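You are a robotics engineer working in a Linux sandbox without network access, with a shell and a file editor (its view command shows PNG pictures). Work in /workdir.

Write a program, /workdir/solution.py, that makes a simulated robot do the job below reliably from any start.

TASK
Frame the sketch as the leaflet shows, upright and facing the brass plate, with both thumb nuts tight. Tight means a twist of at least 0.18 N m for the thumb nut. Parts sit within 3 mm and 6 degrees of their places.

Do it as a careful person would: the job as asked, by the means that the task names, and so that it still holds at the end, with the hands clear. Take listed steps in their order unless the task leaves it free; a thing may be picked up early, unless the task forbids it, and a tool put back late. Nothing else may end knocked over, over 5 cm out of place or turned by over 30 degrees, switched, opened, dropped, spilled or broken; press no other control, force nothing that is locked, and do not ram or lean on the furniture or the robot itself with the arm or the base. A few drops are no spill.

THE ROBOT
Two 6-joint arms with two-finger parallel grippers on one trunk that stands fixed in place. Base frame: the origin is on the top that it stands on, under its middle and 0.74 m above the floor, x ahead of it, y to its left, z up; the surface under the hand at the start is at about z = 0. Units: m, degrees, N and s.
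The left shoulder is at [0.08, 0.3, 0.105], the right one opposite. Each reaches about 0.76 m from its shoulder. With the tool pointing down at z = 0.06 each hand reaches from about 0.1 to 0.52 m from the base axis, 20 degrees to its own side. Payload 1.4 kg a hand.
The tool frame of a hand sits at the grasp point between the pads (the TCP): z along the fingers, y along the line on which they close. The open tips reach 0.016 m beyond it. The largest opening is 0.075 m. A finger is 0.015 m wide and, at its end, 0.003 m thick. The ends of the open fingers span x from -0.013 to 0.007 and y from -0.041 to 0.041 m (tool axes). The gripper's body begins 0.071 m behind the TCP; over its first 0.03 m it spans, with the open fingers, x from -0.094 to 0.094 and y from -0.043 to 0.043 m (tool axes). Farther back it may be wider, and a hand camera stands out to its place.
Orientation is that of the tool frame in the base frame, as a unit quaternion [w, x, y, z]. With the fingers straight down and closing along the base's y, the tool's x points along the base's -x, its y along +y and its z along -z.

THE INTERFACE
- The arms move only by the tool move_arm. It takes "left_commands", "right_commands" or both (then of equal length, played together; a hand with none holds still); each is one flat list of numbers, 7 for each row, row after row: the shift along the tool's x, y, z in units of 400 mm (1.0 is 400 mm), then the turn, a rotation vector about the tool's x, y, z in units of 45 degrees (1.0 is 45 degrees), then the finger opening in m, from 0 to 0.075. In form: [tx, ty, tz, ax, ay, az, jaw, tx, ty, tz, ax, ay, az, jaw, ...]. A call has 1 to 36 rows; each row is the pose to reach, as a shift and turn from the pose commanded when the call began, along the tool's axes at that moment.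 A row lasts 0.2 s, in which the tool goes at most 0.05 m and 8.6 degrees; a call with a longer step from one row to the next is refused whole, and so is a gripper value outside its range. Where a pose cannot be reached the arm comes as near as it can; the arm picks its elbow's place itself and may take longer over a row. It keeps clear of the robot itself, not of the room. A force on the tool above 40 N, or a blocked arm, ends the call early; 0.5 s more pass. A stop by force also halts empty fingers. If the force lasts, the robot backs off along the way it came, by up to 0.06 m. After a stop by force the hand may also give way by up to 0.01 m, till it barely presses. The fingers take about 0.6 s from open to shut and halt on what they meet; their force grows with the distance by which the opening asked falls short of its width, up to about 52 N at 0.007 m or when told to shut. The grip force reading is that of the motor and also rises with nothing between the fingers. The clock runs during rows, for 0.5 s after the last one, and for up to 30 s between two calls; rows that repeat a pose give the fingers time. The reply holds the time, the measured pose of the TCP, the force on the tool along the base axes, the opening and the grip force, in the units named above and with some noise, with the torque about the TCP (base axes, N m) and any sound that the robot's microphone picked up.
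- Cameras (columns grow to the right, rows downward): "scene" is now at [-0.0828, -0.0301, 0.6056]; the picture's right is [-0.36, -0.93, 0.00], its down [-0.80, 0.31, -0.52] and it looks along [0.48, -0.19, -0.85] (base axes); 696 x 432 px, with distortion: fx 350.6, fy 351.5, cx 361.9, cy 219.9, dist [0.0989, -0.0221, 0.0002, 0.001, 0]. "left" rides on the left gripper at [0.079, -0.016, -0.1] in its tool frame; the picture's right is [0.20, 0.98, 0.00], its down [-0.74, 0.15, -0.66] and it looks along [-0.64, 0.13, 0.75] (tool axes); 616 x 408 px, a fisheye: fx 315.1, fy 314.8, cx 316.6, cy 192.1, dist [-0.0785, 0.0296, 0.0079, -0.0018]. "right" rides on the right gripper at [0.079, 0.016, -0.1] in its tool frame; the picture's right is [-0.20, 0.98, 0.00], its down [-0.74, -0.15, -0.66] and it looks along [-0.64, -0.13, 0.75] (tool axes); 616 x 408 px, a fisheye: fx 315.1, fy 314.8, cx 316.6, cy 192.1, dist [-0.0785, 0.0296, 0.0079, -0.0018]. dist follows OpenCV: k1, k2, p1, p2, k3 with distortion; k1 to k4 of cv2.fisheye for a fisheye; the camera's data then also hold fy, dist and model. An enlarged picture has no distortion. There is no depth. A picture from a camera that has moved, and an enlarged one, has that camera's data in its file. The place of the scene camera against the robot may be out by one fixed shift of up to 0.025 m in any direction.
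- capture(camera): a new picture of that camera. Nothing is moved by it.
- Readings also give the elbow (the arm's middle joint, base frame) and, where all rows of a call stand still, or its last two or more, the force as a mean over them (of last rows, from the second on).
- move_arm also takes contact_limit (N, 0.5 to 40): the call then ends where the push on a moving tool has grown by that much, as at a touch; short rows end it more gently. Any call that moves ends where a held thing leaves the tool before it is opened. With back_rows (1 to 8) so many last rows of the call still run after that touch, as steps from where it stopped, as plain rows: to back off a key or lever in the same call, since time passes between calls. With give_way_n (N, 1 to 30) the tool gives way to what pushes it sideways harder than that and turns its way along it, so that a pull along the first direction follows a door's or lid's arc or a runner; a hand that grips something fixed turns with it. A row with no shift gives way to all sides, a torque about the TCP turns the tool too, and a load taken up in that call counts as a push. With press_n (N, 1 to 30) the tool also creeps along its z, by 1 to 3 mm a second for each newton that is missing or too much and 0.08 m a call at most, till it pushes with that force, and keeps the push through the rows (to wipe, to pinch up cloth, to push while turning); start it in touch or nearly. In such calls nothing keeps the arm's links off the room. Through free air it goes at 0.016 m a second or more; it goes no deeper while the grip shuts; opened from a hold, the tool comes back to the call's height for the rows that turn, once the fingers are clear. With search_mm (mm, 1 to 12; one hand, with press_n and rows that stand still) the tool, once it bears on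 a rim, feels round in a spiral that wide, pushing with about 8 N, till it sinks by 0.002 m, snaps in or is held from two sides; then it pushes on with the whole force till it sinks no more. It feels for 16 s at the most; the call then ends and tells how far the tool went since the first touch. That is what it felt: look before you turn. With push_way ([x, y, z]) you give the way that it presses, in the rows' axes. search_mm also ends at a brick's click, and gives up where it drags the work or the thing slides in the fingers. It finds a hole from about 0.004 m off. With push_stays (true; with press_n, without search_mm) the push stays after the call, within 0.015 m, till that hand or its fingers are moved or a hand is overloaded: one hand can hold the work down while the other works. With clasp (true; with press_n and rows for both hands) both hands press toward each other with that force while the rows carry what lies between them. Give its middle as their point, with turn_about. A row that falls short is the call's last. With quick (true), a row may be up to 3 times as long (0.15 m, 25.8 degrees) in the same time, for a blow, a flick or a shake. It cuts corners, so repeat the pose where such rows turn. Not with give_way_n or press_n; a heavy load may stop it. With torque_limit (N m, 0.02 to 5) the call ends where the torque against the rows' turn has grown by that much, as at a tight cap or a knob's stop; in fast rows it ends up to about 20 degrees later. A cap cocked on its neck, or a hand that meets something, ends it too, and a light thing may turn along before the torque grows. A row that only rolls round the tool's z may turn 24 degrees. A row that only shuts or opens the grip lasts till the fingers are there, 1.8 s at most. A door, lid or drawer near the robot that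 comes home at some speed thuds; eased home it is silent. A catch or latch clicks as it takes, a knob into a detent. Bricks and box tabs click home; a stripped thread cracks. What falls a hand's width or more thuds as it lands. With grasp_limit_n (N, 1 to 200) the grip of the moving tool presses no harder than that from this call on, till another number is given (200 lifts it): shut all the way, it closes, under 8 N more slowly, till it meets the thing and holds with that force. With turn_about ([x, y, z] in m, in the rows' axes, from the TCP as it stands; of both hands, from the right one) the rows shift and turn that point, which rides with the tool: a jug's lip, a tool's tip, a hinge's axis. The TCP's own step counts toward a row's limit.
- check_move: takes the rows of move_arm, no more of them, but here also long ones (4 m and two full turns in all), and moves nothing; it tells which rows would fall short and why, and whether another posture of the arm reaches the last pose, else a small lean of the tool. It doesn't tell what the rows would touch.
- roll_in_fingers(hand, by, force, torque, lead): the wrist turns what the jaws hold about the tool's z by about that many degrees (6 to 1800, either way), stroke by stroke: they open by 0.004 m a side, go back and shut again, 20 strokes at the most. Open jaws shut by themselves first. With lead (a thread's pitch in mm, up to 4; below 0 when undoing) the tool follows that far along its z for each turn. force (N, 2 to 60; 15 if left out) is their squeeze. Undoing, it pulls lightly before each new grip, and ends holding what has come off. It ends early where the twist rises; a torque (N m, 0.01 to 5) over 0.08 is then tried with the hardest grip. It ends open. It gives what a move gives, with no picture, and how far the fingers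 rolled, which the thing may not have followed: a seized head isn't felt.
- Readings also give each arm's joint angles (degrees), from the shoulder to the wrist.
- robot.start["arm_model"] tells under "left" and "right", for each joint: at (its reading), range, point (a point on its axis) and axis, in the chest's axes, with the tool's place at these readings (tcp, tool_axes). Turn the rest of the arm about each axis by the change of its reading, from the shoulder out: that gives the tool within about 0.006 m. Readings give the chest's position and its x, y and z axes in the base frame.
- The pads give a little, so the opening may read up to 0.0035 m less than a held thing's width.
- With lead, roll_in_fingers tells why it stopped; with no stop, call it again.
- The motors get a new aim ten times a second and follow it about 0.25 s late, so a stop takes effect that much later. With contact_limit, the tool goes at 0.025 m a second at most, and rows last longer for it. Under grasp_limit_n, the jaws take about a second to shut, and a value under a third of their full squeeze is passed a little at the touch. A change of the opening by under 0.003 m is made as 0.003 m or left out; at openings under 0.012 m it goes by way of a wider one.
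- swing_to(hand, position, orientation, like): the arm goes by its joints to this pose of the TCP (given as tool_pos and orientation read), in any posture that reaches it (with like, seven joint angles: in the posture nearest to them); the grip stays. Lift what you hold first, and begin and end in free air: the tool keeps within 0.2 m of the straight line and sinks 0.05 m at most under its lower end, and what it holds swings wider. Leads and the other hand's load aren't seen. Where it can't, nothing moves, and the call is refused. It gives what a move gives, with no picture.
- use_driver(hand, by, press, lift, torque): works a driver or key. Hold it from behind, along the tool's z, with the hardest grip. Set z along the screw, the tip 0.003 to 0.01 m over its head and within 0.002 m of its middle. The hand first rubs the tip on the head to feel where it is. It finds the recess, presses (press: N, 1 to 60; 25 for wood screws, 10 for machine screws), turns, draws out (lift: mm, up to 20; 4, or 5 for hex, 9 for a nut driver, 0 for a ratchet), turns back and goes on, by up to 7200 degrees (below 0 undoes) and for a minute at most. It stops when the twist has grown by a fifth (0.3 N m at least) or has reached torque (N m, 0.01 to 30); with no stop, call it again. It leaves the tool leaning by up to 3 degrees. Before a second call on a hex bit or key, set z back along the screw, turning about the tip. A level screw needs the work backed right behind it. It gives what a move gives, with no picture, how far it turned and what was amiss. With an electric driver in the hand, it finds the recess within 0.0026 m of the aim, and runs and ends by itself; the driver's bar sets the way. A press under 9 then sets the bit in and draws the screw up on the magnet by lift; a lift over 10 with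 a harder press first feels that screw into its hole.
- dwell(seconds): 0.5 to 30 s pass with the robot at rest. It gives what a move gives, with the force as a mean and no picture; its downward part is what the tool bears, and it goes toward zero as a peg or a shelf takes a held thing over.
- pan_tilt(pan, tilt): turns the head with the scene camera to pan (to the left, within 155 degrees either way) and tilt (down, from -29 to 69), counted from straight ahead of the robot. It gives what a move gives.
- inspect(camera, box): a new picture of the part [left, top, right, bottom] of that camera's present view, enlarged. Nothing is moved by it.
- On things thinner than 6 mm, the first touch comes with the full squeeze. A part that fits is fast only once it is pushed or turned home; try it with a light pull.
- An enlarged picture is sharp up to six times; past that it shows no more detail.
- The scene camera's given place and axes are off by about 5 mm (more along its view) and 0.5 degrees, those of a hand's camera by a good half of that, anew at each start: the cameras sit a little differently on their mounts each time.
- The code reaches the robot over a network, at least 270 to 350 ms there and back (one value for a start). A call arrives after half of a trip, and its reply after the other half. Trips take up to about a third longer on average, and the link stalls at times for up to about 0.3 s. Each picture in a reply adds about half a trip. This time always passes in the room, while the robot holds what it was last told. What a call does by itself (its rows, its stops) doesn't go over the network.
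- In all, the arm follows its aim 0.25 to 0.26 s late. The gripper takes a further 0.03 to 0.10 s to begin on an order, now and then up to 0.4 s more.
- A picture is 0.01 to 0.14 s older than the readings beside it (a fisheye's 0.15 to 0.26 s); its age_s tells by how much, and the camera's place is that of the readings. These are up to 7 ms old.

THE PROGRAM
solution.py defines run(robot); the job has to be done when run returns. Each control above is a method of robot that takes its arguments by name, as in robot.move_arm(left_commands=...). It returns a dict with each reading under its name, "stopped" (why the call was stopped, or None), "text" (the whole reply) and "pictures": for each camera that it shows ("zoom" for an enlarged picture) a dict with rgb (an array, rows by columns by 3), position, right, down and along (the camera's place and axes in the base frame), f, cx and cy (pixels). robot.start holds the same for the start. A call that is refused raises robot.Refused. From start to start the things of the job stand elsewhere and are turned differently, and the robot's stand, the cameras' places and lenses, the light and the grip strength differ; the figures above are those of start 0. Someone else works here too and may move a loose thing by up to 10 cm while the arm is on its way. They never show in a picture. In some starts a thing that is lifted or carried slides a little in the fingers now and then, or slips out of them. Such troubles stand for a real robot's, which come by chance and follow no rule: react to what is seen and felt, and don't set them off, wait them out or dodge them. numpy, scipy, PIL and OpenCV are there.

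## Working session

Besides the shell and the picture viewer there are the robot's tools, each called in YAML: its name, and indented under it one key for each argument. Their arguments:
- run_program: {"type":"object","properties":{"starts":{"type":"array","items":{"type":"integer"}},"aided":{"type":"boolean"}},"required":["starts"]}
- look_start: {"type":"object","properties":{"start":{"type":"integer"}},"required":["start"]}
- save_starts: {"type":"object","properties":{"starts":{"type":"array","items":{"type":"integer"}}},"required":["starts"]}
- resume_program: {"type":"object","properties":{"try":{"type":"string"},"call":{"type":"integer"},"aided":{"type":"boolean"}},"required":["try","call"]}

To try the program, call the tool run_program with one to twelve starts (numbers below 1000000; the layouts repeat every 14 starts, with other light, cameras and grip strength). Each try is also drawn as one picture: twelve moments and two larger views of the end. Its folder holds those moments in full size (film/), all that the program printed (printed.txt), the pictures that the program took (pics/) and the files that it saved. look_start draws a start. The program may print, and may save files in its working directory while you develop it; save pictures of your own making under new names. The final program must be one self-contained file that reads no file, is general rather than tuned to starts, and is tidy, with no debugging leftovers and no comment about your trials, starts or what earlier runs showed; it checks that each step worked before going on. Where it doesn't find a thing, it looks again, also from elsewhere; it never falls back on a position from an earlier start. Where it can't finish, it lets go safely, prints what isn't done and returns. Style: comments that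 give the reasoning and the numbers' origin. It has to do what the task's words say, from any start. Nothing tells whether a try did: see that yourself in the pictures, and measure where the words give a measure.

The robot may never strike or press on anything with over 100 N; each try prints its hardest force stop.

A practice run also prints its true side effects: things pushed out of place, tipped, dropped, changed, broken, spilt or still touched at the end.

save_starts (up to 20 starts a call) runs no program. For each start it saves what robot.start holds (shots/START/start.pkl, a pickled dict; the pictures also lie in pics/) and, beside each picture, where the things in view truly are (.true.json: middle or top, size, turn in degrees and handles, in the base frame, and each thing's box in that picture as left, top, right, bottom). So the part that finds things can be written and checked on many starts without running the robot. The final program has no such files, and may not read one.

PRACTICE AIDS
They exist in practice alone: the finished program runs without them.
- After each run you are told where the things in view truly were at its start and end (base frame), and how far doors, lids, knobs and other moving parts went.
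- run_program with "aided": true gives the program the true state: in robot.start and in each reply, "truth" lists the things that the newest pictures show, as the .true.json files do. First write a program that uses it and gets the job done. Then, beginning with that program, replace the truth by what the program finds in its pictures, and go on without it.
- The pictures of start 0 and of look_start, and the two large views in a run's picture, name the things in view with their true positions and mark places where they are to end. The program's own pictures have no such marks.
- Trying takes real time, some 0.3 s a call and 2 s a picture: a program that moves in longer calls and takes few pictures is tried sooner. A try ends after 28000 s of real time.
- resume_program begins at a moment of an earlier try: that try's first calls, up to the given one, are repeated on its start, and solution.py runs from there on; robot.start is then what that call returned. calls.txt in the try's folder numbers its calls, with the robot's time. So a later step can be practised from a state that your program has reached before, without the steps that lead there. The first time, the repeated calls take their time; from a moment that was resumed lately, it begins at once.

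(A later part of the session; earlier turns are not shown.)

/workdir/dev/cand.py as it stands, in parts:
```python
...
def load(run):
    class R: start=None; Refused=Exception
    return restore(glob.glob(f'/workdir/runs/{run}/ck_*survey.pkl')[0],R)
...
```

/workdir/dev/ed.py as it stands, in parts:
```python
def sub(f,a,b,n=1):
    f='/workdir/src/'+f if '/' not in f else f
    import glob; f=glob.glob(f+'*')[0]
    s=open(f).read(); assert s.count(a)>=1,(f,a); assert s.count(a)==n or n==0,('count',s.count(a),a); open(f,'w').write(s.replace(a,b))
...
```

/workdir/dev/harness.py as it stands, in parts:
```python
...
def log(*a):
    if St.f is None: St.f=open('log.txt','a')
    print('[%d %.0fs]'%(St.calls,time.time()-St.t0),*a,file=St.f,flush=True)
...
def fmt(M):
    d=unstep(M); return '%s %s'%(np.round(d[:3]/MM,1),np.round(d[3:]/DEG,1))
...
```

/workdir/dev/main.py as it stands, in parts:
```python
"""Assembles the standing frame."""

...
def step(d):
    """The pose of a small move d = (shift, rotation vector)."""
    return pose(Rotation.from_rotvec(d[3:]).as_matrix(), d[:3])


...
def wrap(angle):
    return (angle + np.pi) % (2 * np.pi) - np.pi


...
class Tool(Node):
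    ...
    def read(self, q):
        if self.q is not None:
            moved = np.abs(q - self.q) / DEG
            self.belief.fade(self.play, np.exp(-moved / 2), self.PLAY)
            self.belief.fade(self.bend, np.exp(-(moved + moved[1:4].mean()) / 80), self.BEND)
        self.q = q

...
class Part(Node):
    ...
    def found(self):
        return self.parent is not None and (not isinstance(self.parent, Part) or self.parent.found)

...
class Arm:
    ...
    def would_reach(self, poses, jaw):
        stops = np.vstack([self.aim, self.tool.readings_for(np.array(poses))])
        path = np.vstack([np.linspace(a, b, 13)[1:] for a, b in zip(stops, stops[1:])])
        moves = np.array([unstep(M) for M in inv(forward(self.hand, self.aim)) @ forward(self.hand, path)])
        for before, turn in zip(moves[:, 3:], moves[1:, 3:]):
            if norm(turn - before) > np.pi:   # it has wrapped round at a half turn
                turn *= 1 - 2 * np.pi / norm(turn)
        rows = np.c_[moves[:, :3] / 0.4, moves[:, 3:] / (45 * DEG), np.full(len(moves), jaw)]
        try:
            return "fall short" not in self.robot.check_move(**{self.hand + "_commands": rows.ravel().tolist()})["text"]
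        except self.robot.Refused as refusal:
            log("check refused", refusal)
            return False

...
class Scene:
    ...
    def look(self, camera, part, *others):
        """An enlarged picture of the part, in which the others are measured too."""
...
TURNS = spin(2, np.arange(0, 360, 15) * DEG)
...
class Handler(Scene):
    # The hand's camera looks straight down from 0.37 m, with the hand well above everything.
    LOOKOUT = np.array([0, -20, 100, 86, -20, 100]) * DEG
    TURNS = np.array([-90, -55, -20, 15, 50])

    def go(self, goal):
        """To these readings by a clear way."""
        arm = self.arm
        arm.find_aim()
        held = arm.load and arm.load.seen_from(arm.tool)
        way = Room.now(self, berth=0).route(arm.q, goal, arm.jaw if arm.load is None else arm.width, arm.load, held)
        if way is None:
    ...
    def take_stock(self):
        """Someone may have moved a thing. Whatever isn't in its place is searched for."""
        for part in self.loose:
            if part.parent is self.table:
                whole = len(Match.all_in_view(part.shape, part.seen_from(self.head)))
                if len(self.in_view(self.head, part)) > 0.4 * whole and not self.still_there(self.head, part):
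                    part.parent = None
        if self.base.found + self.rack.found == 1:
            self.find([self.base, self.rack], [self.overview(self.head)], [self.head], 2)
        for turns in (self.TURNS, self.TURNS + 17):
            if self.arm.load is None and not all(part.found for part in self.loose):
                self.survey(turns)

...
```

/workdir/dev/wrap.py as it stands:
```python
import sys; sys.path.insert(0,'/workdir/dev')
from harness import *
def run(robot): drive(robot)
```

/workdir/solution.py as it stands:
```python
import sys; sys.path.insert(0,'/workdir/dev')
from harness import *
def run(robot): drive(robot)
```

```bash
cd /workdir && cat src/90_job.py
```

```text
# ---------------------------------------------------------------- the leaflet's steps

LEAD, NUT_OPENING = 1 * MM, 38 * MM
FREE_TURNS = 5.75   # a nut runs down 6 mm of thread before it bears on the rail
TIGHT = 0.29        # N m as read; up to 0.1 of that is the wrist's own friction, which leaves the 0.18 asked for


class Framer(Handler):
    def lower(self, seat, height, **options):
        self.arm.straight(self.tool_for(self.base.pose @ shift(z=height) @ seat), **options)
        log("lowered to", height / MM, fmt(inv(shift(z=height) @ seat) @ self.arm.load.seen_from(self.base)))

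    def bring(self, part, seats, rise):
        """Takes the part to above one of the seats, and returns which."""
        arm, goals = self.arm, self.base.pose @ np.array(seats)
        if arm.load is part:
            best = range_left(arm.tool.readings_for(self.tool_for(shift(z=rise) @ goals))).argmax()
        else:
            best = norm((goals - self.fetch(part, goals, rise)).reshape(-1, 16)).argmin()
        self.target = seats[best]
        self.go(self.readings_for(self.tool_for(shift(z=rise + 8 * MM) @ goals[best])))
        return seats[best]

    def enter(self, level, feet, tolerance, depth, *targets, tilt=0.0):
        """Gets the held part's feet, its holes or corners, onto the rods or into the grooves.
        level() is its pose as they just arrive there. Tilted, it enters with one foot after the other."""
        arm, part = self.arm, self.arm.load
        feet = np.array(sorted(feet, key=lambda foot: norm(apply(level(), foot) - arm.foot)))
        # Its first foot keeps 0.7 mm inward, which leaves the second one room when the tilt is gone.
        way = np.sign(feet[0, 0]) * (tilt > 0)
        tilted = pose(p=feet[0] - way * 0.7 * MM * EX) @ spin(1, way * tilt) @ pose(p=-feet[0])

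        def offsets():
            return apply(inv(level()) @ part.pose, feet) - feet

        def touching(foot):
            row = np.r_[EZ, np.cross(foot, EZ)][None] / (0.5 * MM)
            rim = inv(level()) @ self.base.pose
            return lambda M: (apply(rim @ M, [foot])[:, 2] / (0.5 * MM), row)

        self.make_sure(self.base, self.head)
        self.watch(*targets)
        for aside in np.array([(0, 0, 0), (0, 0, 0), EY, -EY, EX, -EX]) * tolerance * 2 * MM:
            self.aim(lambda: level() @ shift(*aside) @ tilted, feet[0], np.array(tolerance) * MM, *targets)
            log("before", offsets().ravel() / MM)
            arm.dip(apply(part.pose, feet), offsets()[:, 2] + depth)
            log("dipped", offsets().ravel() / MM, fmt(inv(level()) @ part.pose))
            self.watch(*targets)
            log("  seen", offsets().ravel() / MM, fmt(inv(level()) @ part.pose))
            if (offsets()[:, 2] < -depth / 2).all() and (norm(offsets()[:, :2]) < 3 * MM).all():
                return
            # A foot that rests on the rim tells its height, and so its distance from the head's camera.
            heights = abs(offsets()[:, 2])
            if heights.min() < depth / 2:
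                arm.tool.unsettle()
                self.belief.update(part, self.base, touching(feet[heights.argmin()]))
                log("  touch", offsets().ravel() / MM)
            arm.straight(self.tool_for(shift(z=HOVER + 2 * MM) @ level() @ tilted))
        raise Trouble(f"the {part.name} doesn't go in")

    def over_rods(self, seat):
        return lambda: self.base.pose @ shift(z=ROD_TOP - seat[2, 3]) @ seat

    def over_grooves(self, seat):
        """The sides have some play, so a sheet goes by their grooves rather than by the base."""
        def level():
            ends = [apply(side.seen_from(self.base), (-5 * MM, seat[1, 3] * side.local[0, 0], 102 * MM)) for side in self.sides]
            left, right = sorted(ends, key=lambda end: end[0])
            return self.base.pose @ shift(*(left + right)[:2] / 2, SIDE_TOP) @ spin(2, heading(right - left))
        return level

    def sits(self, part, seat):
        """Looks with both cameras whether the part is in its seat."""
        part.put(self.base, seat, spread((0.7, 0.7, 1.5), (0.4, 0.4, 1.5)))
        seen = [self.look(camera, part, self.base) for camera in (self.arm.camera, self.head)]
        log("seated", seen, fmt(inv(seat) @ part.seen_from(self.base)))
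        off = unstep(inv(seat) @ part.seen_from(self.base))
        off[2] = max(off[2], 0)   # it can't be too deep
        return True in seen and (abs(off) < spread(2.5, 4)).all()

    def press_home(self, seat):
        """Lowers the held part until it rests. It may catch on a rim, and then gets another try."""
        part = self.arm.load
        for _ in range(4):
            self.lower(seat, -2 * MM, mm_a_row=3)
            self.watch(self.base)
            log("pressed", fmt(inv(seat) @ part.seen_from(self.base)))
            if (inv(seat) @ part.seen_from(self.base))[2, 3] < 2.2 * MM:
                return
            self.lower(seat, 9 * MM)
        raise Trouble(f"the {part.name} doesn't go home")

    def leave(self, seat, width=None):
        """Lets the held part go. If it doesn't sit then, it is taken out again."""
        part = self.arm.load
        left_at = part.seen_from(self.base)
        self.let_go(self.base, width)
        if self.sits(part, seat) or self.view_from_above(part, self.base.pose @ seat) and self.sits(part, seat):
            return
        part.put(self.base, left_at, spread(3, 4))
        self.take(part, Carry(0, np.eye(4), self.grip, seat), width)
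        raise Trouble(f"the {part.name} didn't sit right")

    def next_of(self, parts):
        """The easiest to take of those that aren't in the frame."""
        left = [part for part in parts if part.found and part.parent is not self.base]
        if not left or not self.base.found:
            raise Trouble(f"the {(self.base if left else parts[0]).name} isn't to be seen")
        return min(left, key=lambda part: self.picks(part).min()) if len(left) > 1 else left[0]

    def place_base(self):
        """Puts the base where the arm reaches every seat well, which it seldom does where the base is found."""
        base = self.next_of([self.base])
        site, blockers = plan_site(self)
        if site is None:
            raise Trouble("there is no good place to build the frame")
        for part in blockers:
            self.put_aside(part, base.shape, [site])
        if np.allclose(site, base.pose, atol=2 * MM):
            return
        haul = plan_haul(self, site, self.picks(base))
        if haul is None:
            return self.set_down(self.fetch(base, [site], base.lift))
        carry, way, blockers = haul
        for side in blockers:
            self.put_aside(side, base.shape, way)
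        self.move(base, carry)

    def fit_side(self, end):
        seat = self.bring(self.next_of(self.sides), [SIDE_SEATS[end]], SIDE_RISE)
        self.enter(self.over_rods(seat), [HOLE_X * EX], (0.8, 0.8, 2), 8 * MM, self.base)
        for height in (0.07, 0.015):
            self.lower(seat, height)
            self.check_hold()
        self.press_home(seat)
        self.leave(seat)

    def fit_sheet(self, sheet, seat):
        self.bring(self.next_of([sheet]), [seat], SHEET_RISE)
        self.enter(self.over_grooves(seat), np.outer((-70 * MM, 70 * MM), EX), (0.8, 0.4, 2), 9 * MM,
                   *self.sides, self.base, tilt=3.5 * DEG)
        self.lower(seat, 0.06)
        self.check_hold()
        # Only the fingers' thin ends fit between two sheets, and there is no room to open them far.
        self.lower(seat, 5 * MM)
        self.leave(seat, 7 * MM)

    def fit_rail(self):
        seat = self.bring(self.next_of([self.rail]), [RAIL_SEAT @ twin for twin in self.rail.shape.twins], RAIL_RISE)
        self.enter(self.over_rods(seat), np.outer((-ROD_X, ROD_X), EX), (0.8, 0.7, 2), 8 * MM,
                   self.base, *self.sides, tilt=2 * DEG)
        self.press_home(seat)
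        self.leave(seat)

    def start_nut(self, end):
        """The nut slides 6 mm down the rod before its thread takes."""
        nut = self.next_of(self.nuts)
        seat = self.bring(nut, [NUT_SEATS[end] @ twin for twin in nut.shape.twins], NUT_RISE)
        self.enter(self.over_rods(seat), [np.zeros(3)], (0.6, 0.6, 2), 6 * MM, self.base, self.rail)
        self.let_go(self.base)
        nut.put(self.base, shift(z=6 * MM) @ NUT_SEATS[end], spread((0.4, 0.4, 1.5), (0.5, 0.5, 0)))
        nut.turns = 0.0
        self.make_sure(nut)
        log("nut on", fmt(nut.seen_from(self.base)))

    def hands_on(self, nut, angles, above=0.0):
        """The tool's poses on a nut that is on its rod, turned by these angles from the base's x."""
        x, _, z = nut.seen_from(self.base)[:3, 3]
        return self.base.pose @ shift(np.sign(x) * ROD_X, 0, z + above) @ spin(2, angles) @ NUT_GRIPS[0].pose

    def longest_stroke(self, nut):
        """Its first and last angle, clockwise from above."""
        arm, base = self.arm, self.base
        angles = heading(nut.pose[:3, 3] - arm.foot) - heading(base.pose[:3, 0]) + np.arange(85, -86, -5) * DEG
        q = arm.tool.readings_for(self.hands_on(nut, angles))
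        fine = (range_left(q) > 2 * DEG) & (Room.now(self, without=[nut, self.rail, base]).clearance(q, NUT_OPENING) > 4 * MM)
        stroke = max((list(run) for ok, run in itertools.groupby(range(len(q)), fine.__getitem__) if ok), key=len, default=[])
        if len(stroke) < 8:
            raise Trouble("there is no room to turn the thumb nut")
        log("stroke", 5 * len(stroke) - 5)
        return angles[stroke[0]], angles[stroke[-1]]

    def turn_about(self, nut, start, stop, push=0.0, **options):
        """Turns the hand about the rod, and pushes down on it with so many newtons. Returns the twist."""
        arm = self.arm
        path = arm.tool.readings_for(self.hands_on(nut, np.linspace(start, stop, int(abs(stop - start) / (7 * DEG)) + 2)[1:]))
        arm.follow(path - push * arm.point_slopes(nut.pose[:3, 3])[2] / STIFFNESS, **options)
        log("  turned", round((start - stop) / DEG), round(nut.turns, 2), arm.reply["right_torque"], arm.reply["right_contact_force"], arm.width)
        return arm.reply["right_torque"][2]

    def tighten_nut(self, end):
        """Turns the nut stroke by stroke about its rod, and feels for the twist."""
        arm, base = self.arm, self.base
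        nut = next(nut for nut in self.nuts if nut.parent is base and nut.local[0, 3] * end > 0)
        first, last = self.longest_stroke(nut)
        arm.jaw, angle, twists = NUT_OPENING, (first + last) / 2, [0.0]
        self.go(self.readings_for(self.hands_on(nut, angle, 0.025)))
        self.make_sure(nut)
        arm.straight(self.hands_on(nut, angle))

        def tight():
            """A reading is off by up to 0.04 N m, so one alone has to show that much more."""
            return sum(twists[-2:]) > 2 * TIGHT or twists[-1] > TIGHT + 0.04

        def slipping():
            """Once the nut bears on the rail, the twist grows by 0.1 N m with each step."""
            return sum(twist > 0.15 for twist in twists) > 5 or len(twists) > 150

        while not tight() and not slipping():
            self.turn_about(nut, angle, first)
            base.slide(0.3, 0.2)
            nut.loosen(spread((0, 0, 0.3), 0))
            seen = self.look(arm.camera, nut, self.rail)
            log("nut", seen, fmt(nut.seen_from(base)), fmt(inv(self.hands_on(nut, first)) @ arm.tool.pose))
            arm.set_jaw(0)
            if abs(arm.width - 0.0245) > 3 * MM:
                raise Trouble("the fingers missed the thumb nut")
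            angle = first if self.setbacks else np.clip(first - 2 * np.pi * (FREE_TURNS - nut.turns), last, first)
            if angle < first:
                self.turn_about(nut, first, angle, 1, torque_limit=0.2)
            # The rest goes in short steps. The push keeps the base from turning along on the table.
            while angle > last + 4 * DEG and not tight() and not slipping():
                start, angle = angle, max(angle - 10 * DEG, last)
                twists.append(self.turn_about(nut, start, angle, 10 + 2 * self.setbacks))
            self.turn_about(nut, angle, angle)
            nut.turns += (first - angle) / (2 * np.pi)
            nut.local = shift(z=-LEAD * (first - angle) / (2 * np.pi)) @ nut.local
            arm.set_jaw(NUT_OPENING)
        arm.rise(0.03)
        base.slide(1.5, 1.5)
        self.make_sure(base, self.head)
        if not tight():
            raise Trouble("the thumb nut doesn't get tight")
        if not self.sits(nut, NUT_SEATS[end]) and nut.turns < FREE_TURNS - 2:
            raise Unfinished("a thumb nut is tight before it is down")

    # -- setbacks

    def back_off(self):
        """Lifts the hand clear. True if a part that has slipped out of it has dropped into its seat."""
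        arm, part, seat = self.arm, self.arm.load, self.target
        if part is not None and arm.width > 1 * MM:
            frame = self.base.corners() if self.base.found and part is not self.base else part.corners() + 1
            height = ROD_TOP + 0.012 if cdist(part.corners()[:, :2], frame[:, :2]).min() < 0.08 else part.lift
            arm.rise(max(height - part.corners()[:, 2].min(), 1 * MM))
            return False
        above_seat = part is not None and seat is not None and norm((inv(seat) @ part.seen_from(self.base))[:2, 3]) < 0.01
        arm.load = None
        arm.set_jaw(max(arm.jaw, arm.width + 5 * MM))
        arm.rise(0.06)
        if above_seat and self.sits(part, shift(z=6 * MM * (part in self.nuts)) @ seat):
            return True
        for other in self.loose + self.sheets:
            if other is part or other.parent is arm.tool:
                other.parent = None
        self.find_sheets()
        return False

    def free_hand(self, sheets_too):
        part = self.arm.load
        if part is not None and (sheets_too or part not in self.sheets):
            self.take_stock()
            self.check_hold()
            self.return_sheet() if part in self.sheets else self.put_back()
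        if self.arm.hand == "left":
            self.change_arms()

    def return_sheet(self):
        sheet = self.arm.load
        slot = self.slot_of(sheet) @ spin(0, 2 * DEG)
        self.go(self.readings_for(self.tool_for(self.rack.pose @ shift(z=0.03) @ slot)))
        self.enter(lambda: self.rack.pose @ shift(z=19 * MM) @ slot, np.outer((-70 * MM, 70 * MM), EX), (0.8, 0.4, 2),
                   12 * MM, self.rack, tilt=2 * DEG)
        self.let_go(self.rack)
        self.expect_in_rack(sheet)

    def attempt(self, step, *arguments):
        for self.setbacks in range(8):
            try:
                if self.setbacks and self.back_off():
                    return
                self.target = None
                self.free_hand(sheets_too=self.setbacks == 3)
                self.take_stock()
                return step(*arguments)
            except Trouble as trouble:
                print(f"{trouble}; trying again")
                log("TROUBLE", trouble)
        raise Unfinished("too many setbacks")

    def lay_down(self):
        """The last resort: lowers the held part until it touches something, and lets it go there."""
        arm = self.arm
        drop = arm.load.corners()[:, 2].min() + 3 * MM
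        path = arm.tool.readings_for(np.array([shift(z=-z) @ arm.tool.pose for z in np.linspace(0, drop, 30)]))
        with contextlib.suppress(Stopped):
            arm.play(path, contact_limit=10)
        self.let_go(self.table)

    def withdraw(self):
        """Ends with empty hands, well above everything."""
        for self.setbacks in range(5):
            try:
                if self.arm.load is not None and self.setbacks > 2:
                    self.lay_down()
                elif self.arm.load is not None or self.setbacks:
                    self.back_off()
                self.free_hand(sheets_too=True)
                return self.go(self.LOOKOUT)
            except Trouble as trouble:
                print(trouble)

    def look_round(self):
        self.overview(self.head)
        self.arm.glide(self.arm.q - np.array([0, 30, 0, 0, 0, 0]) * DEG)
        self.take_stock()
        self.set_bounds()

    def steps(self):
        """In the leaflet's order. The base's end -1 is the far one, which is easier done first."""
        return [("base", self.place_base), ("first side", self.fit_side, -1), ("second side", self.fit_side, 1),
                *[(sheet.name, self.fit_sheet, sheet, seat) for sheet, seat in zip(self.sheets, SHEET_SEATS)],
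                ("top rail", self.fit_rail),
                ("first thumb nut", self.start_nut, -1), ("tightening it", self.tighten_nut, -1),
                ("second thumb nut", self.start_nut, 1), ("tightening it", self.tighten_nut, 1)]


def run(robot):
    framer = Framer(robot)
    steps = framer.steps()
    try:
        framer.look_round()
        while steps:
            framer.attempt(*steps[0][1:])
            steps.pop(0)
    except (Trouble, Unfinished) as reason:
        print(f"Stopped: {reason}. Not done:", ", ".join(name for name, *_ in steps))
    framer.withdraw()
```

```bash
cd /workdir && cat dev/ed.py dev/sm dev/ll; ls shots | head -30; ls shots/0 shots/0/pics; cat shots/0/pics/000_scene.true.json | head -80; python -c "import pyflakes" 
```

```text
def sub(f,a,b,n=1):
    f='/workdir/src/'+f if '/' not in f else f
    import glob; f=glob.glob(f+'*')[0]
    s=open(f).read(); assert s.count(a)>=1,(f,a); assert s.count(a)==n or n==0,('count',s.count(a),a); open(f,'w').write(s.replace(a,b))
def cut(f,a,b,new):
    """replace from start of a up to (not incl.) b; b=None -> end"""
    import glob; f=glob.glob('/workdir/src/'+f+'*')[0]
    s=open(f).read(); i=s.index(a); k=len(s) if b is None else s.index(b,i+1); open(f,'w').write(s[:i]+new+s[k:])
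#!/bin/bash
# summary of a run: sm RUN
for d in /workdir/runs/$1_start*; do echo "== $(basename $d): $(grep -E 'STEP' $d/log.txt | sed -E 's/\[([0-9]+) ([0-9]+)s\] STEP (.*)/\1/' | tr '\n' ' ') $(tail -1 $d/log.txt | cut -c1-14)"; grep -E "TROUBLE|UNFIN|CRASH|DONE|move_arm \|" $d/log.txt | cut -c1-${2:-170} | uniq -f2 -c | head -${3:-14}; done
#!/bin/bash
# newest log from the first line matching $1, without good 'see' lines
d=$(ls -d /workdir/runs/${2:-}* | tail -1); awk -v p="${1:-.}" '$0~p{f=1} f' $d/log.txt | grep -v "see .* True\|see .* -$" | cut -c1-190
0
1
10
11
12
13
2
3
4
5
6
7
8
9
shots/0:
pics
start.pkl

shots/0/pics:
000_left.json
000_left.png
000_left.true.json
000_right.json
000_right.png
000_right.true.json
000_scene.json
000_scene.png
000_scene.true.json
{"time_s": 0.0, "things": [{"name": "frame base", "centre": [0.248, -0.14, 0.073], "size": [0.21, 0.08, 0.145], "yaw": -89.0, "tilt": 0, "foot_top_z": [0.0, 0.145], "box": [297, 177, 410, 269]}, {"name": "frame side", "centre": [0.163, -0.452, 0.051], "size": [0.024, 0.036, 0.102], "yaw": -73.0, "tilt": 0, "foot_top_z": [0.0, 0.102], "box": [511, 179, 544, 226]}, {"name": "frame side", "centre": [0.151, -0.144, 0.018], "size": [0.024, 0.036, 0.102], "yaw": 126.0, "tilt": 90, "foot_top_z": [0.0, 0.036], "box": [349, 249, 403, 293]}, {"name": "ball and cone sketch", "centre": [0.419, -0.072, 0.053], "size": [0.14, 0.003, 0.096], "yaw": -84.0, "tilt": 3, "foot_top_z": [0.005, 0.101], "box": [254, 136, 323, 188]}, {"name": "window mount", "centre": [0.379, -0.076, 0.053], "size": [0.14, 0.003, 0.096], "yaw": -84.0, "tilt": 3, "foot_top_z": [0.005, 0.101], "box": [261, 149, 334, 203]}, {"name": "acrylic pane", "centre": [0.34, -0.08, 0.053], "size": [0.14, 0.003, 0.096], "yaw": -84.0, "tilt": 3, "foot_top_z":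 [0.005, 0.101], "box": [269, 164, 342, 217]}, {"name": "top rail", "centre": [0.186, 0.103, 0.007], "size": [0.184, 0.036, 0.014], "yaw": -9.0, "tilt": 0, "foot_top_z": [0.0, 0.014], "box": [223, 256, 255, 365]}, {"name": "thumb nut", "centre": [0.113, -0.113, 0.009], "size": [0.026, 0.026, 0.018], "yaw": -145.0, "tilt": 0, "foot_top_z": [0.0, 0.018], "box": [360, 289, 375, 305]}, {"name": "thumb nut", "centre": [0.361, -0.305, 0.009], "size": [0.026, 0.026, 0.018], "yaw": 15.0, "tilt": 0, "foot_top_z": [0.0, 0.018], "box": [398, 161, 410, 173]}, {"name": "manikin chest", "centre": [0.351, 0.31, 0.05], "size": [0.094, 0.034, 0.071], "yaw": -90.0, "tilt": 0, "foot_top_z": [0.014, 0.085], "box": [54, 245, 119, 274]}, {"name": "manikin forearm", "centre": [0.281, 0.277, 0.052], "size": [0.015, 0.015, 0.076], "yaw": -90.0, "tilt": 0, "foot_top_z": [0.014, 0.09], "box": [92, 276, 129, 298]}, {"name": "manikin forearm", "centre": [0.281, 0.347, 0.052], "size": [0.015, 0.015, 0.076], "yaw": -90.0, "tilt": 0, "foot_top_z": [0.014, 0.09], "box": [38, 293, 82, 315]}, {"name": "manikin thigh", "centre": [0.351, 0.425, 0.05], "size": [0.024, 0.024, 0.071], "yaw": -90.0, "tilt": 0, "foot_top_z": [0.014, 0.085], "box": [-5, 272, 30, 296]}, {"name": "peg board", "centre": [0.283, 0.35, 0.021], "size": [0.2, 0.18, 0.042], "yaw": -90.0, "tilt": 0, "foot_top_z": [0.0, 0.042], "box": [3, 246, 150, 372]}, {"name": "manikin shin", "centre": [0.288, 0.425, 0.05], "size": [0.02, 0.02, 0.071], "yaw": -90.0, "tilt": 0, "foot_top_z": [0.014, 0.085], "box": [-6, 310, 26, 330]}, {"name": "manikin upper arm", "centre": [0.213, 0.313, 0.033], "size": [0.072, 0.018, 0.027], "yaw": -90.0, "tilt": 4, "foot_top_z": [0.018, 0.049], "box": [62, 326, 122, 352]}]}Traceback (most recent call last):
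  File "<string>", line 1, in <module>
    import pyflakes
ModuleNotFoundError: No module named 'pyflakes'
```

```bash
cd /workdir && dev/ll "STEP top" 046_start18 | cut -c1-200 | head -70
```

```text
[324 439s] STEP top rail
[338 442s] asked top rail 12 12 0.9280240207819889
[338 442s] plan 1.1746521869359752 [ 0.   0.  19.8] [-179.3    0.    15.7] None
[340 444s]    WIDER right top rail ['q0.27 n374', 'q0.25 n375']
[340 444s]    see right top rail False n375 q0.25 s26 c0.56 [  1.9 -11.5  -6.8] [-0.8 -0.4 -1. ]
[341 445s]    WIDER right top rail ['q0.54 n277', 'q0.54 n276']
[343 446s] down [0.1 1.1 1.4] [-0.4  0.  -0. ]
[344 447s]    WIDER right top rail ['q0.57 n355', 'q0.60 n356']
[345 448s] width 0.0352 51.8
[351 456s]    WIDER scene top rail ['q0.65 n270', 'q0.65 n270']
[353 459s]   settled [-0.59  0.1  -0.89] [-0.6  0.4 -1. ] [-0.1 -0.1 -0.2] [ 0.02 -0.13 -0.23  0.21 -0.04  0.06]
[355 461s]    WIDER scene top rail ['q0.57 n271', 'q0.62 n275']
[355 461s]   watched [ 2.82 -0.31 -0.62] [ 2.8 -0.3 -1.8] [-0.1 -0.9 -0. ] [0.3  0.19 0.36 0.29 0.2  0.12]
[356 464s]   settled [-0.9   0.17  0.31] [-0.9  0.1  0.5] [0.  0.2 0.1] [ 0.01 -0.15 -0.16  0.21 -0.01  0.07]
[357 466s]   settled [ 0.58 -0.66 -0.6 ] [ 0.6 -0.8 -0.8] [-0.1 -0.1  0.1] [-0.04 -0.14 -0.25  0.21 -0.01  0.07]
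[359 469s]    WIDER scene top rail ['q0.54 n274', 'q0.63 n266']
[359 469s]   watched [ 4.06 -0.31 -0.43] [ 4.1 -0.5 -1.2] [-0.  -0.6  0.1] [0.28 0.18 0.35 0.27 0.2  0.12]
[360 471s]   settled [-0.52  0.61 -0.26] [-0.5  0.1 -0.6] [ 0.1 -0.2  0.4] [ 0.01 -0.16 -0.23  0.21 -0.01  0.07]
[361 474s]   settled [-0.77  0.01  1.12] [-0.8  0.   1.5] [ 0.2  0.3 -0. ] [-0.02 -0.12 -0.14  0.2  -0.04  0.05]
[363 476s]    WIDER scene top rail ['q0.59 n275', 'q0.59 n274']
[363 476s]   watched [0.87 0.12 0.88] [0.9 0.  1.8] [0.2 0.7 0.1] [0.25 0.18 0.34 0.26 0.2  0.11]
[363 476s] before [ 1.04 -0.28  4.86  1.38 -0.58 15.14]
[364 478s] dipped [-0.26  0.45 -6.48 -0.26  0.26 -5.54] [-0.3  0.4 -6. ] [-0.6  0.3  0.1]
[366 480s]    WIDER scene top rail ['q0.61 n280', 'q0.68 n284']
[366 480s]   seen [ 5.56  0.42 -0.64  5.66  0.04 -6.34] [ 5.6  0.2 -3.5] [-0.7 -2.1  0.1]
[366 480s]   touch [ 5.53  0.46 -0.04  5.63  0.11 -5.48]
[369 484s]   settled [ 0.56  0.02 -0.65] [ 0.6  0.2 -0.8] [-0.  -0.1 -0.1] [ 0.02 -0.11 -0.22  0.23 -0.04  0.03]
[371 487s]    WIDER scene top rail ['q0.64 n276', 'q0.65 n278']
[371 487s]   watched [ 6.3  -0.43 -0.49] [ 6.3 -0.4 -1.3] [-0.1 -0.6  0. ] [0.32 0.25 0.46 0.26 0.23 0.14]
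[372 489s]   settled [ 1.16 -0.74 -0.  ] [ 1.2 -1.6 -0.4] [-0.1 -0.3  0.6] [-0.   -0.01 -0.46  0.23 -0.04  0.03]
[373 492s]   settled [-0.39  0.21 -0.44] [-0.4  0.3 -0.5] [-0.1 -0.  -0. ] [ 0.03 -0.08 -0.43  0.24  0.01  0.04]
[375 495s]    WIDER scene top rail ['q0.68 n282', 'q0.68 n284']
[375 495s]   watched [ 5.33  0.71 -0.85] [ 5.3  0.7 -0.6] [-0.2  0.2  0. ] [0.3  0.22 0.42 0.26 0.22 0.13]
[376 498s]   settled [-0.29 -0.2   0.39] [-0.3 -1.3  1.4] [0.  0.7 0.8] [ 0.01 -0.04 -0.42  0.24  0.01  0.04]
[377 500s]   settled [-0.3   0.06  0.54] [-0.3 -0.1  0.5] [ 0.  -0.   0.1] [-0.03 -0.07 -0.34  0.18 -0.01  0.06]
[379 502s]    WIDER scene top rail ['q0.67 n278', 'q0.69 n277']
[379 502s]   watched [ 1.59  0.03 -0.07] [ 1.6 -0.2  0.3] [-0.   0.2  0.1] [0.27 0.21 0.4  0.25 0.23 0.13]
[380 505s]   settled [-0.38 -0.27  0.43] [-0.4 -0.6  1. ] [0.  0.4 0.2] [-0.04 -0.06 -0.3   0.18 -0.01  0.06]
[382 508s]    WIDER scene top rail ['q0.68 n275', 'q0.70 n275']
[382 508s]   watched [ 1.18 -0.22  0.38] [ 1.2 -0.5  0.8] [0.  0.3 0.2] [0.23 0.2  0.38 0.25 0.22 0.13]
[383 510s]   settled [0.4  0.49 0.15] [0.4 0.3 0.6] [0.  0.3 0.1] [ 0.03 -0.03 -0.31  0.18 -0.01  0.06]
[385 512s]    WIDER scene top rail ['q0.65 n278', 'q0.68 n281']
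[385 512s]   watched [ 0.58  0.73 -0.08] [0.6 0.6 0.4] [0.  0.3 0.1] [0.34 0.18 0.36 0.25 0.22 0.12]
[385 512s] before [ 0.7   0.34  3.92  0.98 -0.03 13.33]
[386 514s] dipped [-0.47  1.24 -8.57 -0.46  1.19 -9.87] [-0.5  1.2 -9.2] [-1.  -0.5  0. ]
[388 516s]    WIDER scene top rail ['q0.65 n287', 'q0.76 n284']
[388 516s]   seen [  0.87   1.16  -2.6    1.5    0.69 -16.66] [ 1.2  0.9 -9.6] [-1.1 -5.1  0.1]
[388 516s]   touch [  0.66   1.28  -0.16   1.2    0.93 -13.21]
[390 520s]   settled [-0.28  0.1   0.08] [-0.3  0.8 -1.4] [-0.3 -1.1 -0.5] [ 0.01 -0.02 -0.31  0.18 -0.01  0.06]
[391 523s]   settled [-1.05  0.08  0.31] [-1.  -0.1  0.4] [0.  0.1 0.1] [-0.02 -0.07 -0.09  0.16  0.01  0.08]
[392 525s]   settled [ 1.15  0.02 -1.41] [ 1.1  0.2 -2. ] [-0.3 -0.4 -0.1] [ 0.05 -0.15 -0.19  0.16  0.01  0.08]
[393 527s]   settled [ 1.32 -0.62 -1.22] [ 1.3 -0.6 -1.7] [-0.3 -0.4  0. ] [ 0.04 -0.16 -0.52  0.16  0.01  0.08]
[395 530s]    WIDER scene top rail ['q0.66 n285', 'q0.76 n283']
[395 530s]   watched [ 2.54 -0.81 -2.21] [ 2.6 -0.6 -3.9] [-0.4 -1.2 -0.1] [0.38 0.21 0.4  0.25 0.24 0.14]
[396 532s]   settled [-1.42 -0.28  0.54] [-1.4  0.1  0.9] [ 0.   0.3 -0.2] [ 0.04 -0.19 -0.28  0.19  0.02 -0.15]
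[397 535s]   settled [-0.24  0.03  0.71] [-0.2  0.6  1.1] [ 0.   0.3 -0.4] [ 0.04 -0.13 -0.25  0.19  0.02 -0.15]
[398 537s]   settled [0.42 0.35 0.56] [0.4 0.1 0.4] [-0.1 -0.1  0.2] [ 0.06 -0.16 -0.18 -0.03  0.06 -0.06]
[400 539s]    WIDER scene top rail ['q0.66 n286', 'q0.67 n284']
[400 539s]   watched [1.73 0.06 0.16] [ 1.7 -0.2  0.3] [-0.1  0.1  0.2] [0.38 0.18 0.35 0.25 0.23 0.14]
[401 542s]   settled [-0.29  0.58  0.82] [-0.3  0.2  1.4] [0.  0.4 0.3] [ 0.1  -0.08 -0.16 -0.03  0.06 -0.06]
[403 544s]    WIDER scene top rail ['q0.66 n282', 'q0.68 n285']
[403 544s]   watched [2.59 0.64 0.95] [2.6 0.4 1.3] [-0.   0.2  0.2] [0.31 0.16 0.31 0.25 0.22 0.13]
[404 546s]   settled [ 0.46 -0.12 -1.71] [ 0.5 -1.  -2. ] [-0.2 -0.2  0.6] [ 0.11 -0.12 -0.47 -0.03  0.06 -0.06]
[405 548s]   settled [-2.22  1.03  0.22] [-2.2  0.8  0.8] [0.2 0.4 0.2] [ 0.1  -0.16 -0.21  0.06  0.08 -0.  ]
[406 551s]   settled [ 0.26  0.03 -0.11] [ 0.3 -0.2  0.4] [0.2 0.4 0.2] [ 0.11 -0.09 -0.29  0.06  0.08 -0.  ]
[408 553s]    WIDER scene top rail ['q0.68 n279', 'q0.71 n279']
[408 553s]   watched [ 2.09 -0.01 -0.68] [ 2.1 -0.3 -0. ] [0.2 0.5 0.2] [0.32 0.16 0.32 0.25 0.23 0.13]
[409 556s]   settled [ 1.13 -0.13 -0.7 ] [ 1.1 -0.6  0.1] [0.2 0.6 0.3] [ 0.14 -0.04 -0.59  0.06  0.08 -0.  ]
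[410 558s]   settled [-2.86  1.31  0.32] [-2.9  1.2  0.8] [0.2 0.4 0.1] [ 0.14 -0.3  -0.14  0.12  0.08  0.02]
[411 561s]   settled [-0.09 -0.15  0.83] [-0.1 -0.3  1.5] [0.2 0.5 0.1] [ 0.13 -0.06 -0.15  0.12  0.08  0.02]
```

```bash
cd /workdir && cp -r src dev/src_bak_ctx && cat > dev/build.py <<'E'
import glob,sys,ast
code='\n\n'.join(open(f).read().rstrip('\n')+'\n' for f in sorted(glob.glob('/workdir/src/*.py')))
open('/workdir/dev/main.py','w').write(code)
def strip(code):
    drop=set()
    for n in ast.walk(ast.parse(code)):
        if isinstance(n,ast.Expr) and isinstance(n.value,ast.Call) and getattr(n.value.func,'id','')=='log':
            drop|=set(range(n.lineno,n.end_lineno+1))
    out=''.join(l for i,l in enumerate(code.splitlines(True),1) if i not in drop)
    assert 'fmt(' not in out
    compile(out,'solution','exec')
    return out
open('/workdir/dev/final.py','w').write(strip(code))
if 'final' in sys.argv: open('/workdir/solution.py','w').write(strip(code))
if 'wrap' in sys.argv: open('/workdir/solution.py','w').write(open('/workdir/dev/wrap.py').read())
E
cat > /tmp/e.py <<'E'
import sys; sys.path.insert(0,'/workdir/dev')
from ed import *
sub('00','"""Assembles the standing frame."""','''"""Frames the sketch as the leaflet shows: both sides onto the base's rods with their grooves inward, the sketch,
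the mount and the pane into the grooves from back to front, then the top rail and the two thumb nuts.

The parts are found by their colours and measured by laying their edges on enlarged pictures. The right arm does
the work, and the left one only brings it what lies beyond its reach. Each part is measured in the fingers and
again in its seat; after a setback the hand backs off, looks anew and repeats the step.
"""''')
sub('50','''        except self.robot.Refused as refusal:
            log("check refused", refusal)
            return False''','''        except self.robot.Refused:
            return False''')
sub('90','''            seen = self.look(arm.camera, nut, self.rail)
            log("nut", seen, ''','''            self.look(arm.camera, nut, self.rail)
            log("nut", ''')
sub('90','Puts the base where the arm reaches every seat well, which it seldom does where the base is found.','Puts the base where the arm reaches every seat well.')
sub('80','''    TURNS = np.array([-90, -55, -20, 15, 50])''','''    LOOKOUT_TURNS = np.array([-90, -55, -20, 15, 50])   # of the first joint; the pictures overlap by half''')
sub('80','for turns in (self.TURNS, self.TURNS + 17):','for turns in (self.LOOKOUT_TURNS, self.LOOKOUT_TURNS + 17):')
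E
python /tmp/e.py; python dev/build.py; python - <<'E'
import json,glob,numpy as np
for s in range(14):
    T={}
    for f in glob.glob(f'/workdir/shots/{s}/pics/*.true.json'):
        for t in json.load(open(f))['things']: T[t['name']]=t
    print(s,[(n[:14],t['centre'][:2],t['yaw'],t['tilt']) for n,t in T.items() if any(k in n for k in('sketch','mount','pane','rack'))])
E
```

```text
0 [('ball and cone ', [0.419, -0.072], -84.0, 3), ('window mount', [0.379, -0.076], -84.0, 3), ('acrylic pane', [0.34, -0.08], -84.0, 3)]
1 [('ball and cone ', [0.41, -0.13], -90.0, 3), ('window mount', [0.37, -0.13], -90.0, 3), ('acrylic pane', [0.33, -0.13], -90.0, 3), ('sheet rack', [0.368, -0.13], -90.0, 0)]
2 [('ball and cone ', [0.412, -0.08], -99.0, 3), ('window mount', [0.372, -0.074], -99.0, 3), ('acrylic pane', [0.333, -0.068], -99.0, 3), ('sheet rack', [0.37, -0.074], -99.0, 0)]
3 [('ball and cone ', [0.427, -0.152], -67.0, 3), ('window mount', [0.39, -0.168], -67.0, 3), ('acrylic pane', [0.354, -0.183], -67.0, 3), ('sheet rack', [0.388, -0.169], -67.0, 0)]
4 [('ball and cone ', [0.368, -0.342], -89.0, 3), ('window mount', [0.328, -0.343], -89.0, 3), ('acrylic pane', [0.288, -0.343], -89.0, 3), ('sheet rack', [0.325, -0.343], -89.0, 0)]
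5 [('ball and cone ', [0.383, -0.116], -81.0, 3), ('window mount', [0.343, -0.122], -81.0, 3), ('acrylic pane', [0.304, -0.129], -81.0, 3), ('sheet rack', [0.341, -0.122], -81.0, 0)]
6 [('ball and cone ', [0.37, -0.124], -93.0, 3), ('window mount', [0.33, -0.122], -93.0, 3), ('acrylic pane', [0.29, -0.12], -93.0, 3)]
7 [('ball and cone ', [0.434, -0.106], -108.0, 3), ('window mount', [0.396, -0.093], -108.0, 3), ('acrylic pane', [0.358, -0.081], -108.0, 3), ('sheet rack', [0.394, -0.093], -108.0, 0)]
8 [('ball and cone ', [0.411, -0.089], -87.0, 3), ('window mount', [0.371, -0.091], -87.0, 3), ('acrylic pane', [0.331, -0.094], -87.0, 3), ('sheet rack', [0.369, -0.092], -87.0, 0)]
9 [('ball and cone ', [0.431, -0.246], -84.0, 3), ('window mount', [0.391, -0.25], -84.0, 3), ('acrylic pane', [0.352, -0.254], -84.0, 3), ('sheet rack', [0.389, -0.25], -84.0, 0)]
10 [('ball and cone ', [0.403, -0.247], -85.0, 5), ('window mount', [0.368, -0.25], -85.0, 3), ('acrylic pane', [0.328, -0.253], -85.0, 3), ('sheet rack', [0.366, -0.25], -85.0, 0)]
11 [('ball and cone ', [0.415, -0.197], -107.0, 5), ('window mount', [0.382, -0.186], -107.0, 3), ('acrylic pane', [0.344, -0.175], -107.0, 3)]
12 [('ball and cone ', [0.377, -0.148], -93.0, 3), ('window mount', [0.337, -0.147], -93.0, 3), ('acrylic pane', [0.297, -0.145], -93.0, 3), ('sheet rack', [0.335, -0.147], -93.0, 0)]
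13 [('ball and cone ', [0.384, -0.115], -73.0, 3), ('window mount', [0.346, -0.126], -73.0, 3), ('acrylic pane', [0.308, -0.138], -73.0, 3), ('sheet rack', [0.344, -0.127], -73.0, 0)]
```

```bash
cd /workdir && cat dev/v; ls runs/046_start18/ov | grep -i rail | head -40
```

```text
#!/usr/bin/env python
# montage of overlay files matching patterns in a run: v RUN cols size pat...
import sys,glob,cv2; sys.path.insert(0,'/workdir/dev')
from viz import sheet
r=sorted(glob.glob('/workdir/runs/'+sys.argv[1]+'*'))[-1]; cols=int(sys.argv[2]); w=int(sys.argv[3]); ims=[]
for p in sys.argv[4:]:
    for f in sorted(glob.glob(r+'/ov/'+p+'*') or glob.glob(r+'/'+p+'*.png')or glob.glob(r+'/'+p+'*.jpg')):
        im=cv2.imread(f)[:,:,::-1].copy(); cv2.putText(im,f.split('/')[-1][:-4],(4,18),0,.6,(255,255,0),2); ims.append(im)
sheet(ims[-cols*4:],'/tmp/a.png',cols,w,int(w*.8)); print(len(ims))
0006_02_cf_scene_toprail.jpg
0007_04_right_toprail.jpg
0009_06_right_toprail.jpg
0013_09_right_toprail.jpg
0015_11_scene_toprail.jpg
0026_20_scene_toprail.jpg
0224_96_scene_toprail.jpg
0340_16_right_toprail.jpg
0341_17_right_toprail.jpg
0344_18_right_toprail.jpg
0347_19_right_toprail.jpg
0350_22_right_toprail.jpg
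0351_26_scene_toprail.jpg
0354_29_right_toprail.jpg
0355_33_scene_toprail.jpg
0358_36_right_toprail.jpg
0359_40_scene_toprail.jpg
0362_43_right_toprail.jpg
0363_47_scene_toprail.jpg
0365_49_right_toprail.jpg
0366_53_scene_toprail.jpg
0370_56_right_toprail.jpg
0371_60_scene_toprail.jpg
0374_63_right_toprail.jpg
0375_67_scene_toprail.jpg
0378_70_right_toprail.jpg
0379_74_scene_toprail.jpg
0381_77_right_toprail.jpg
0382_81_scene_toprail.jpg
0384_84_right_toprail.jpg
0385_88_scene_toprail.jpg
0387_91_right_toprail.jpg
0388_95_scene_toprail.jpg
0394_98_right_toprail.jpg
0395_02_scene_toprail.jpg
0399_05_right_toprail.jpg
0400_09_scene_toprail.jpg
0402_12_right_toprail.jpg
0403_16_scene_toprail.jpg
0407_19_right_toprail.jpg
```

```bash
cd /workdir && dev/v 046_start18 4 480 0340 0344 0347 0350 0351 0354 0355 0358 0359 0365 0366 0370; dev/ll "STEP top" 046_start18 | cut -c1-200 | sed -n 70,140p | grep -v "settled\|WIDER"
```

```text
32
[413 563s]   watched [ 0.47 -0.47  0.35] [ 0.5 -0.8  1.2] [0.1 0.7 0.2] [0.25 0.16 0.32 0.25 0.22 0.13]
[413 563s] before [ 0.61  0.54  4.34  0.95 -0.23 14.61]
[414 564s] dipped [-0.96  0.89 -8.7  -0.96 -0.01 -9.41] [-1.   0.4 -9.1] [-0.9 -0.3  0.3]
[416 566s]   seen [ -0.01   1.41  -2.39   0.21   0.4  -10.71] [ 0.1  0.9 -6.5] [-1.  -3.   0.3]
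[416 566s]   touch [-0.25  1.56 -0.14 -0.08  0.67 -7.5 ]
[421 572s]   watched [ 2.89  0.01 -2.8 ] [ 2.9 -0.7 -2.8] [-0.  -0.   0.5] [0.23 0.27 0.49 0.26 0.25 0.16]
[424 578s]   watched [ 3.94  0.1  -0.62] [ 3.9  0.1 -0. ] [ 0.   0.4 -0. ] [0.27 0.25 0.46 0.25 0.25 0.15]
[430 590s]   watched [ 3.94 -1.28 -0.21] [ 3.9 -1.5 -1.1] [ 0.  -0.7  0.1] [0.26 0.25 0.47 0.25 0.26 0.15]
[434 597s]   watched [ 5.37  0.43 -0.59] [ 5.4  0.2 -0.3] [0.1 0.2 0.2] [0.33 0.24 0.46 0.25 0.26 0.14]
[439 607s]   watched [ 3.44 -0.67  0.18] [ 3.4 -1.1  1. ] [0.1 0.6 0.3] [0.21 0.24 0.45 0.25 0.25 0.15]
[439 607s] before [ 3.58 -2.45  4.    3.9  -3.42 14.07]
[440 608s] dipped [ 2.12 -1.76 -8.19  2.12 -2.09 -8.64] [ 2.1 -1.9 -8.4] [-0.9 -0.2  0.1]
[442 610s]   seen [ 1.49 -1.39 -4.25  1.57 -1.9  -9.19] [ 1.5 -1.6 -6.7] [-0.9 -1.8  0.2]
[443 611s] lowered to -2.0 [ 2.  -1.5  5.7] [-0.   0.1  0.1]
[444 612s]    see right top rail False n259 q0.59 s3 c0.80 [-0.7 -0.5 -1.5] [ 0.   1.8 -1.1]
[446 615s] pressed [20.9 -1.5 15.4] [ -0.4 -10.6  -1.5]
[447 616s] lowered to 9.0 [16.  -3.1  3.3] [-0.1 -3.3 -0.8]
[448 618s] lowered to -2.0 [16.2 -3.   7.3] [-0.2 -3.3 -0.9]
[450 620s] pressed [16.9 -2.5 15.6] [-0.2 -9.5 -0.6]
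[451 621s] lowered to 9.0 [16.9 -3.3  1.4] [-0.2 -3.7 -0.7]
[452 623s] lowered to -2.0 [16.5 -3.7  8.1] [-0.4 -3.  -0.7]
[454 625s] pressed [16.7 -3.1 16.7] [-0.1 -9.6 -0.6]
[455 626s] lowered to 9.0 [17.2 -3.2  0.9] [-0.6 -4.  -0.8]
[456 628s] lowered to -2.0 [16.8 -3.4 12.1] [-0.3 -3.4 -0.9]
[458 630s] pressed [16.4 -3.2 18.1] [-0.  -8.5 -0.8]
[459 631s] lowered to 9.0 [16.4 -2.1 16.3] [ 1.1 -1.7 -1.9]
[459 631s] TROUBLE the top rail doesn't go home
[466 639s] on spot [-2.1  0.6 -1.2] [ 0.   0.3 -0. ]
[478 644s] asked top rail 6 6 0.9199547115310635
[478 644s] plan 1.392445709066965 [ 0.   0.  19.8] [  0. 170.   0.] None
[481 646s] down [ 1.2 -0.7  2.3] [-0.   0.1  0.2]
[483 648s] width 0.0352 51.8
[495 664s]   watched [ 0.72  0.28 -0.13] [ 0.7  0.3 -0.3] [0.  0.1 0. ] [0.08 0.15 0.25 0.26 0.15 0.09]
[495 664s] before [ 0.61  0.69  3.92  0.39  0.8  12.09]
[496 665s] dipped [ 0.97  0.43 -6.98  0.96  0.27 -8.58] [ 1.   0.4 -7.8] [ 0.9  0.6 -0.1]
[498 667s]   seen [ 0.88  0.55 -6.89  0.87  0.45 -8.72] [ 0.9  0.5 -7.8] [ 0.9  0.7 -0. ]
[499 669s] lowered to -2.0 [-0.6  0.1  2.1] [-0.1 -0.2  0. ]
[501 671s] pressed [-0.8 -0.8  0. ] [-0.1 -0.  -0.1]
[505 674s] seated [True, True] [-0.7 -0.7  0.1] [ 0.2 -0.  -0. ]
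[505 674s] CHECKPOINT s7
[505 674s] STEP first thumb nut
[509 675s] asked thumb nut 2 2 0.8511183914156065
[573 686s] asked thumb nut 64 48 0.9040053384306143
[575 686s] asked thumb nut 2 2 0.8511183914156065
[575 686s] plan 2.802314998360233 [ 0.  0. 20.] [  0. 165.   0.] None
[579 689s] down [0.6 0.6 0.5] [-0.1  0.1  0.2]
[581 691s] width 0.0242 52.0
```

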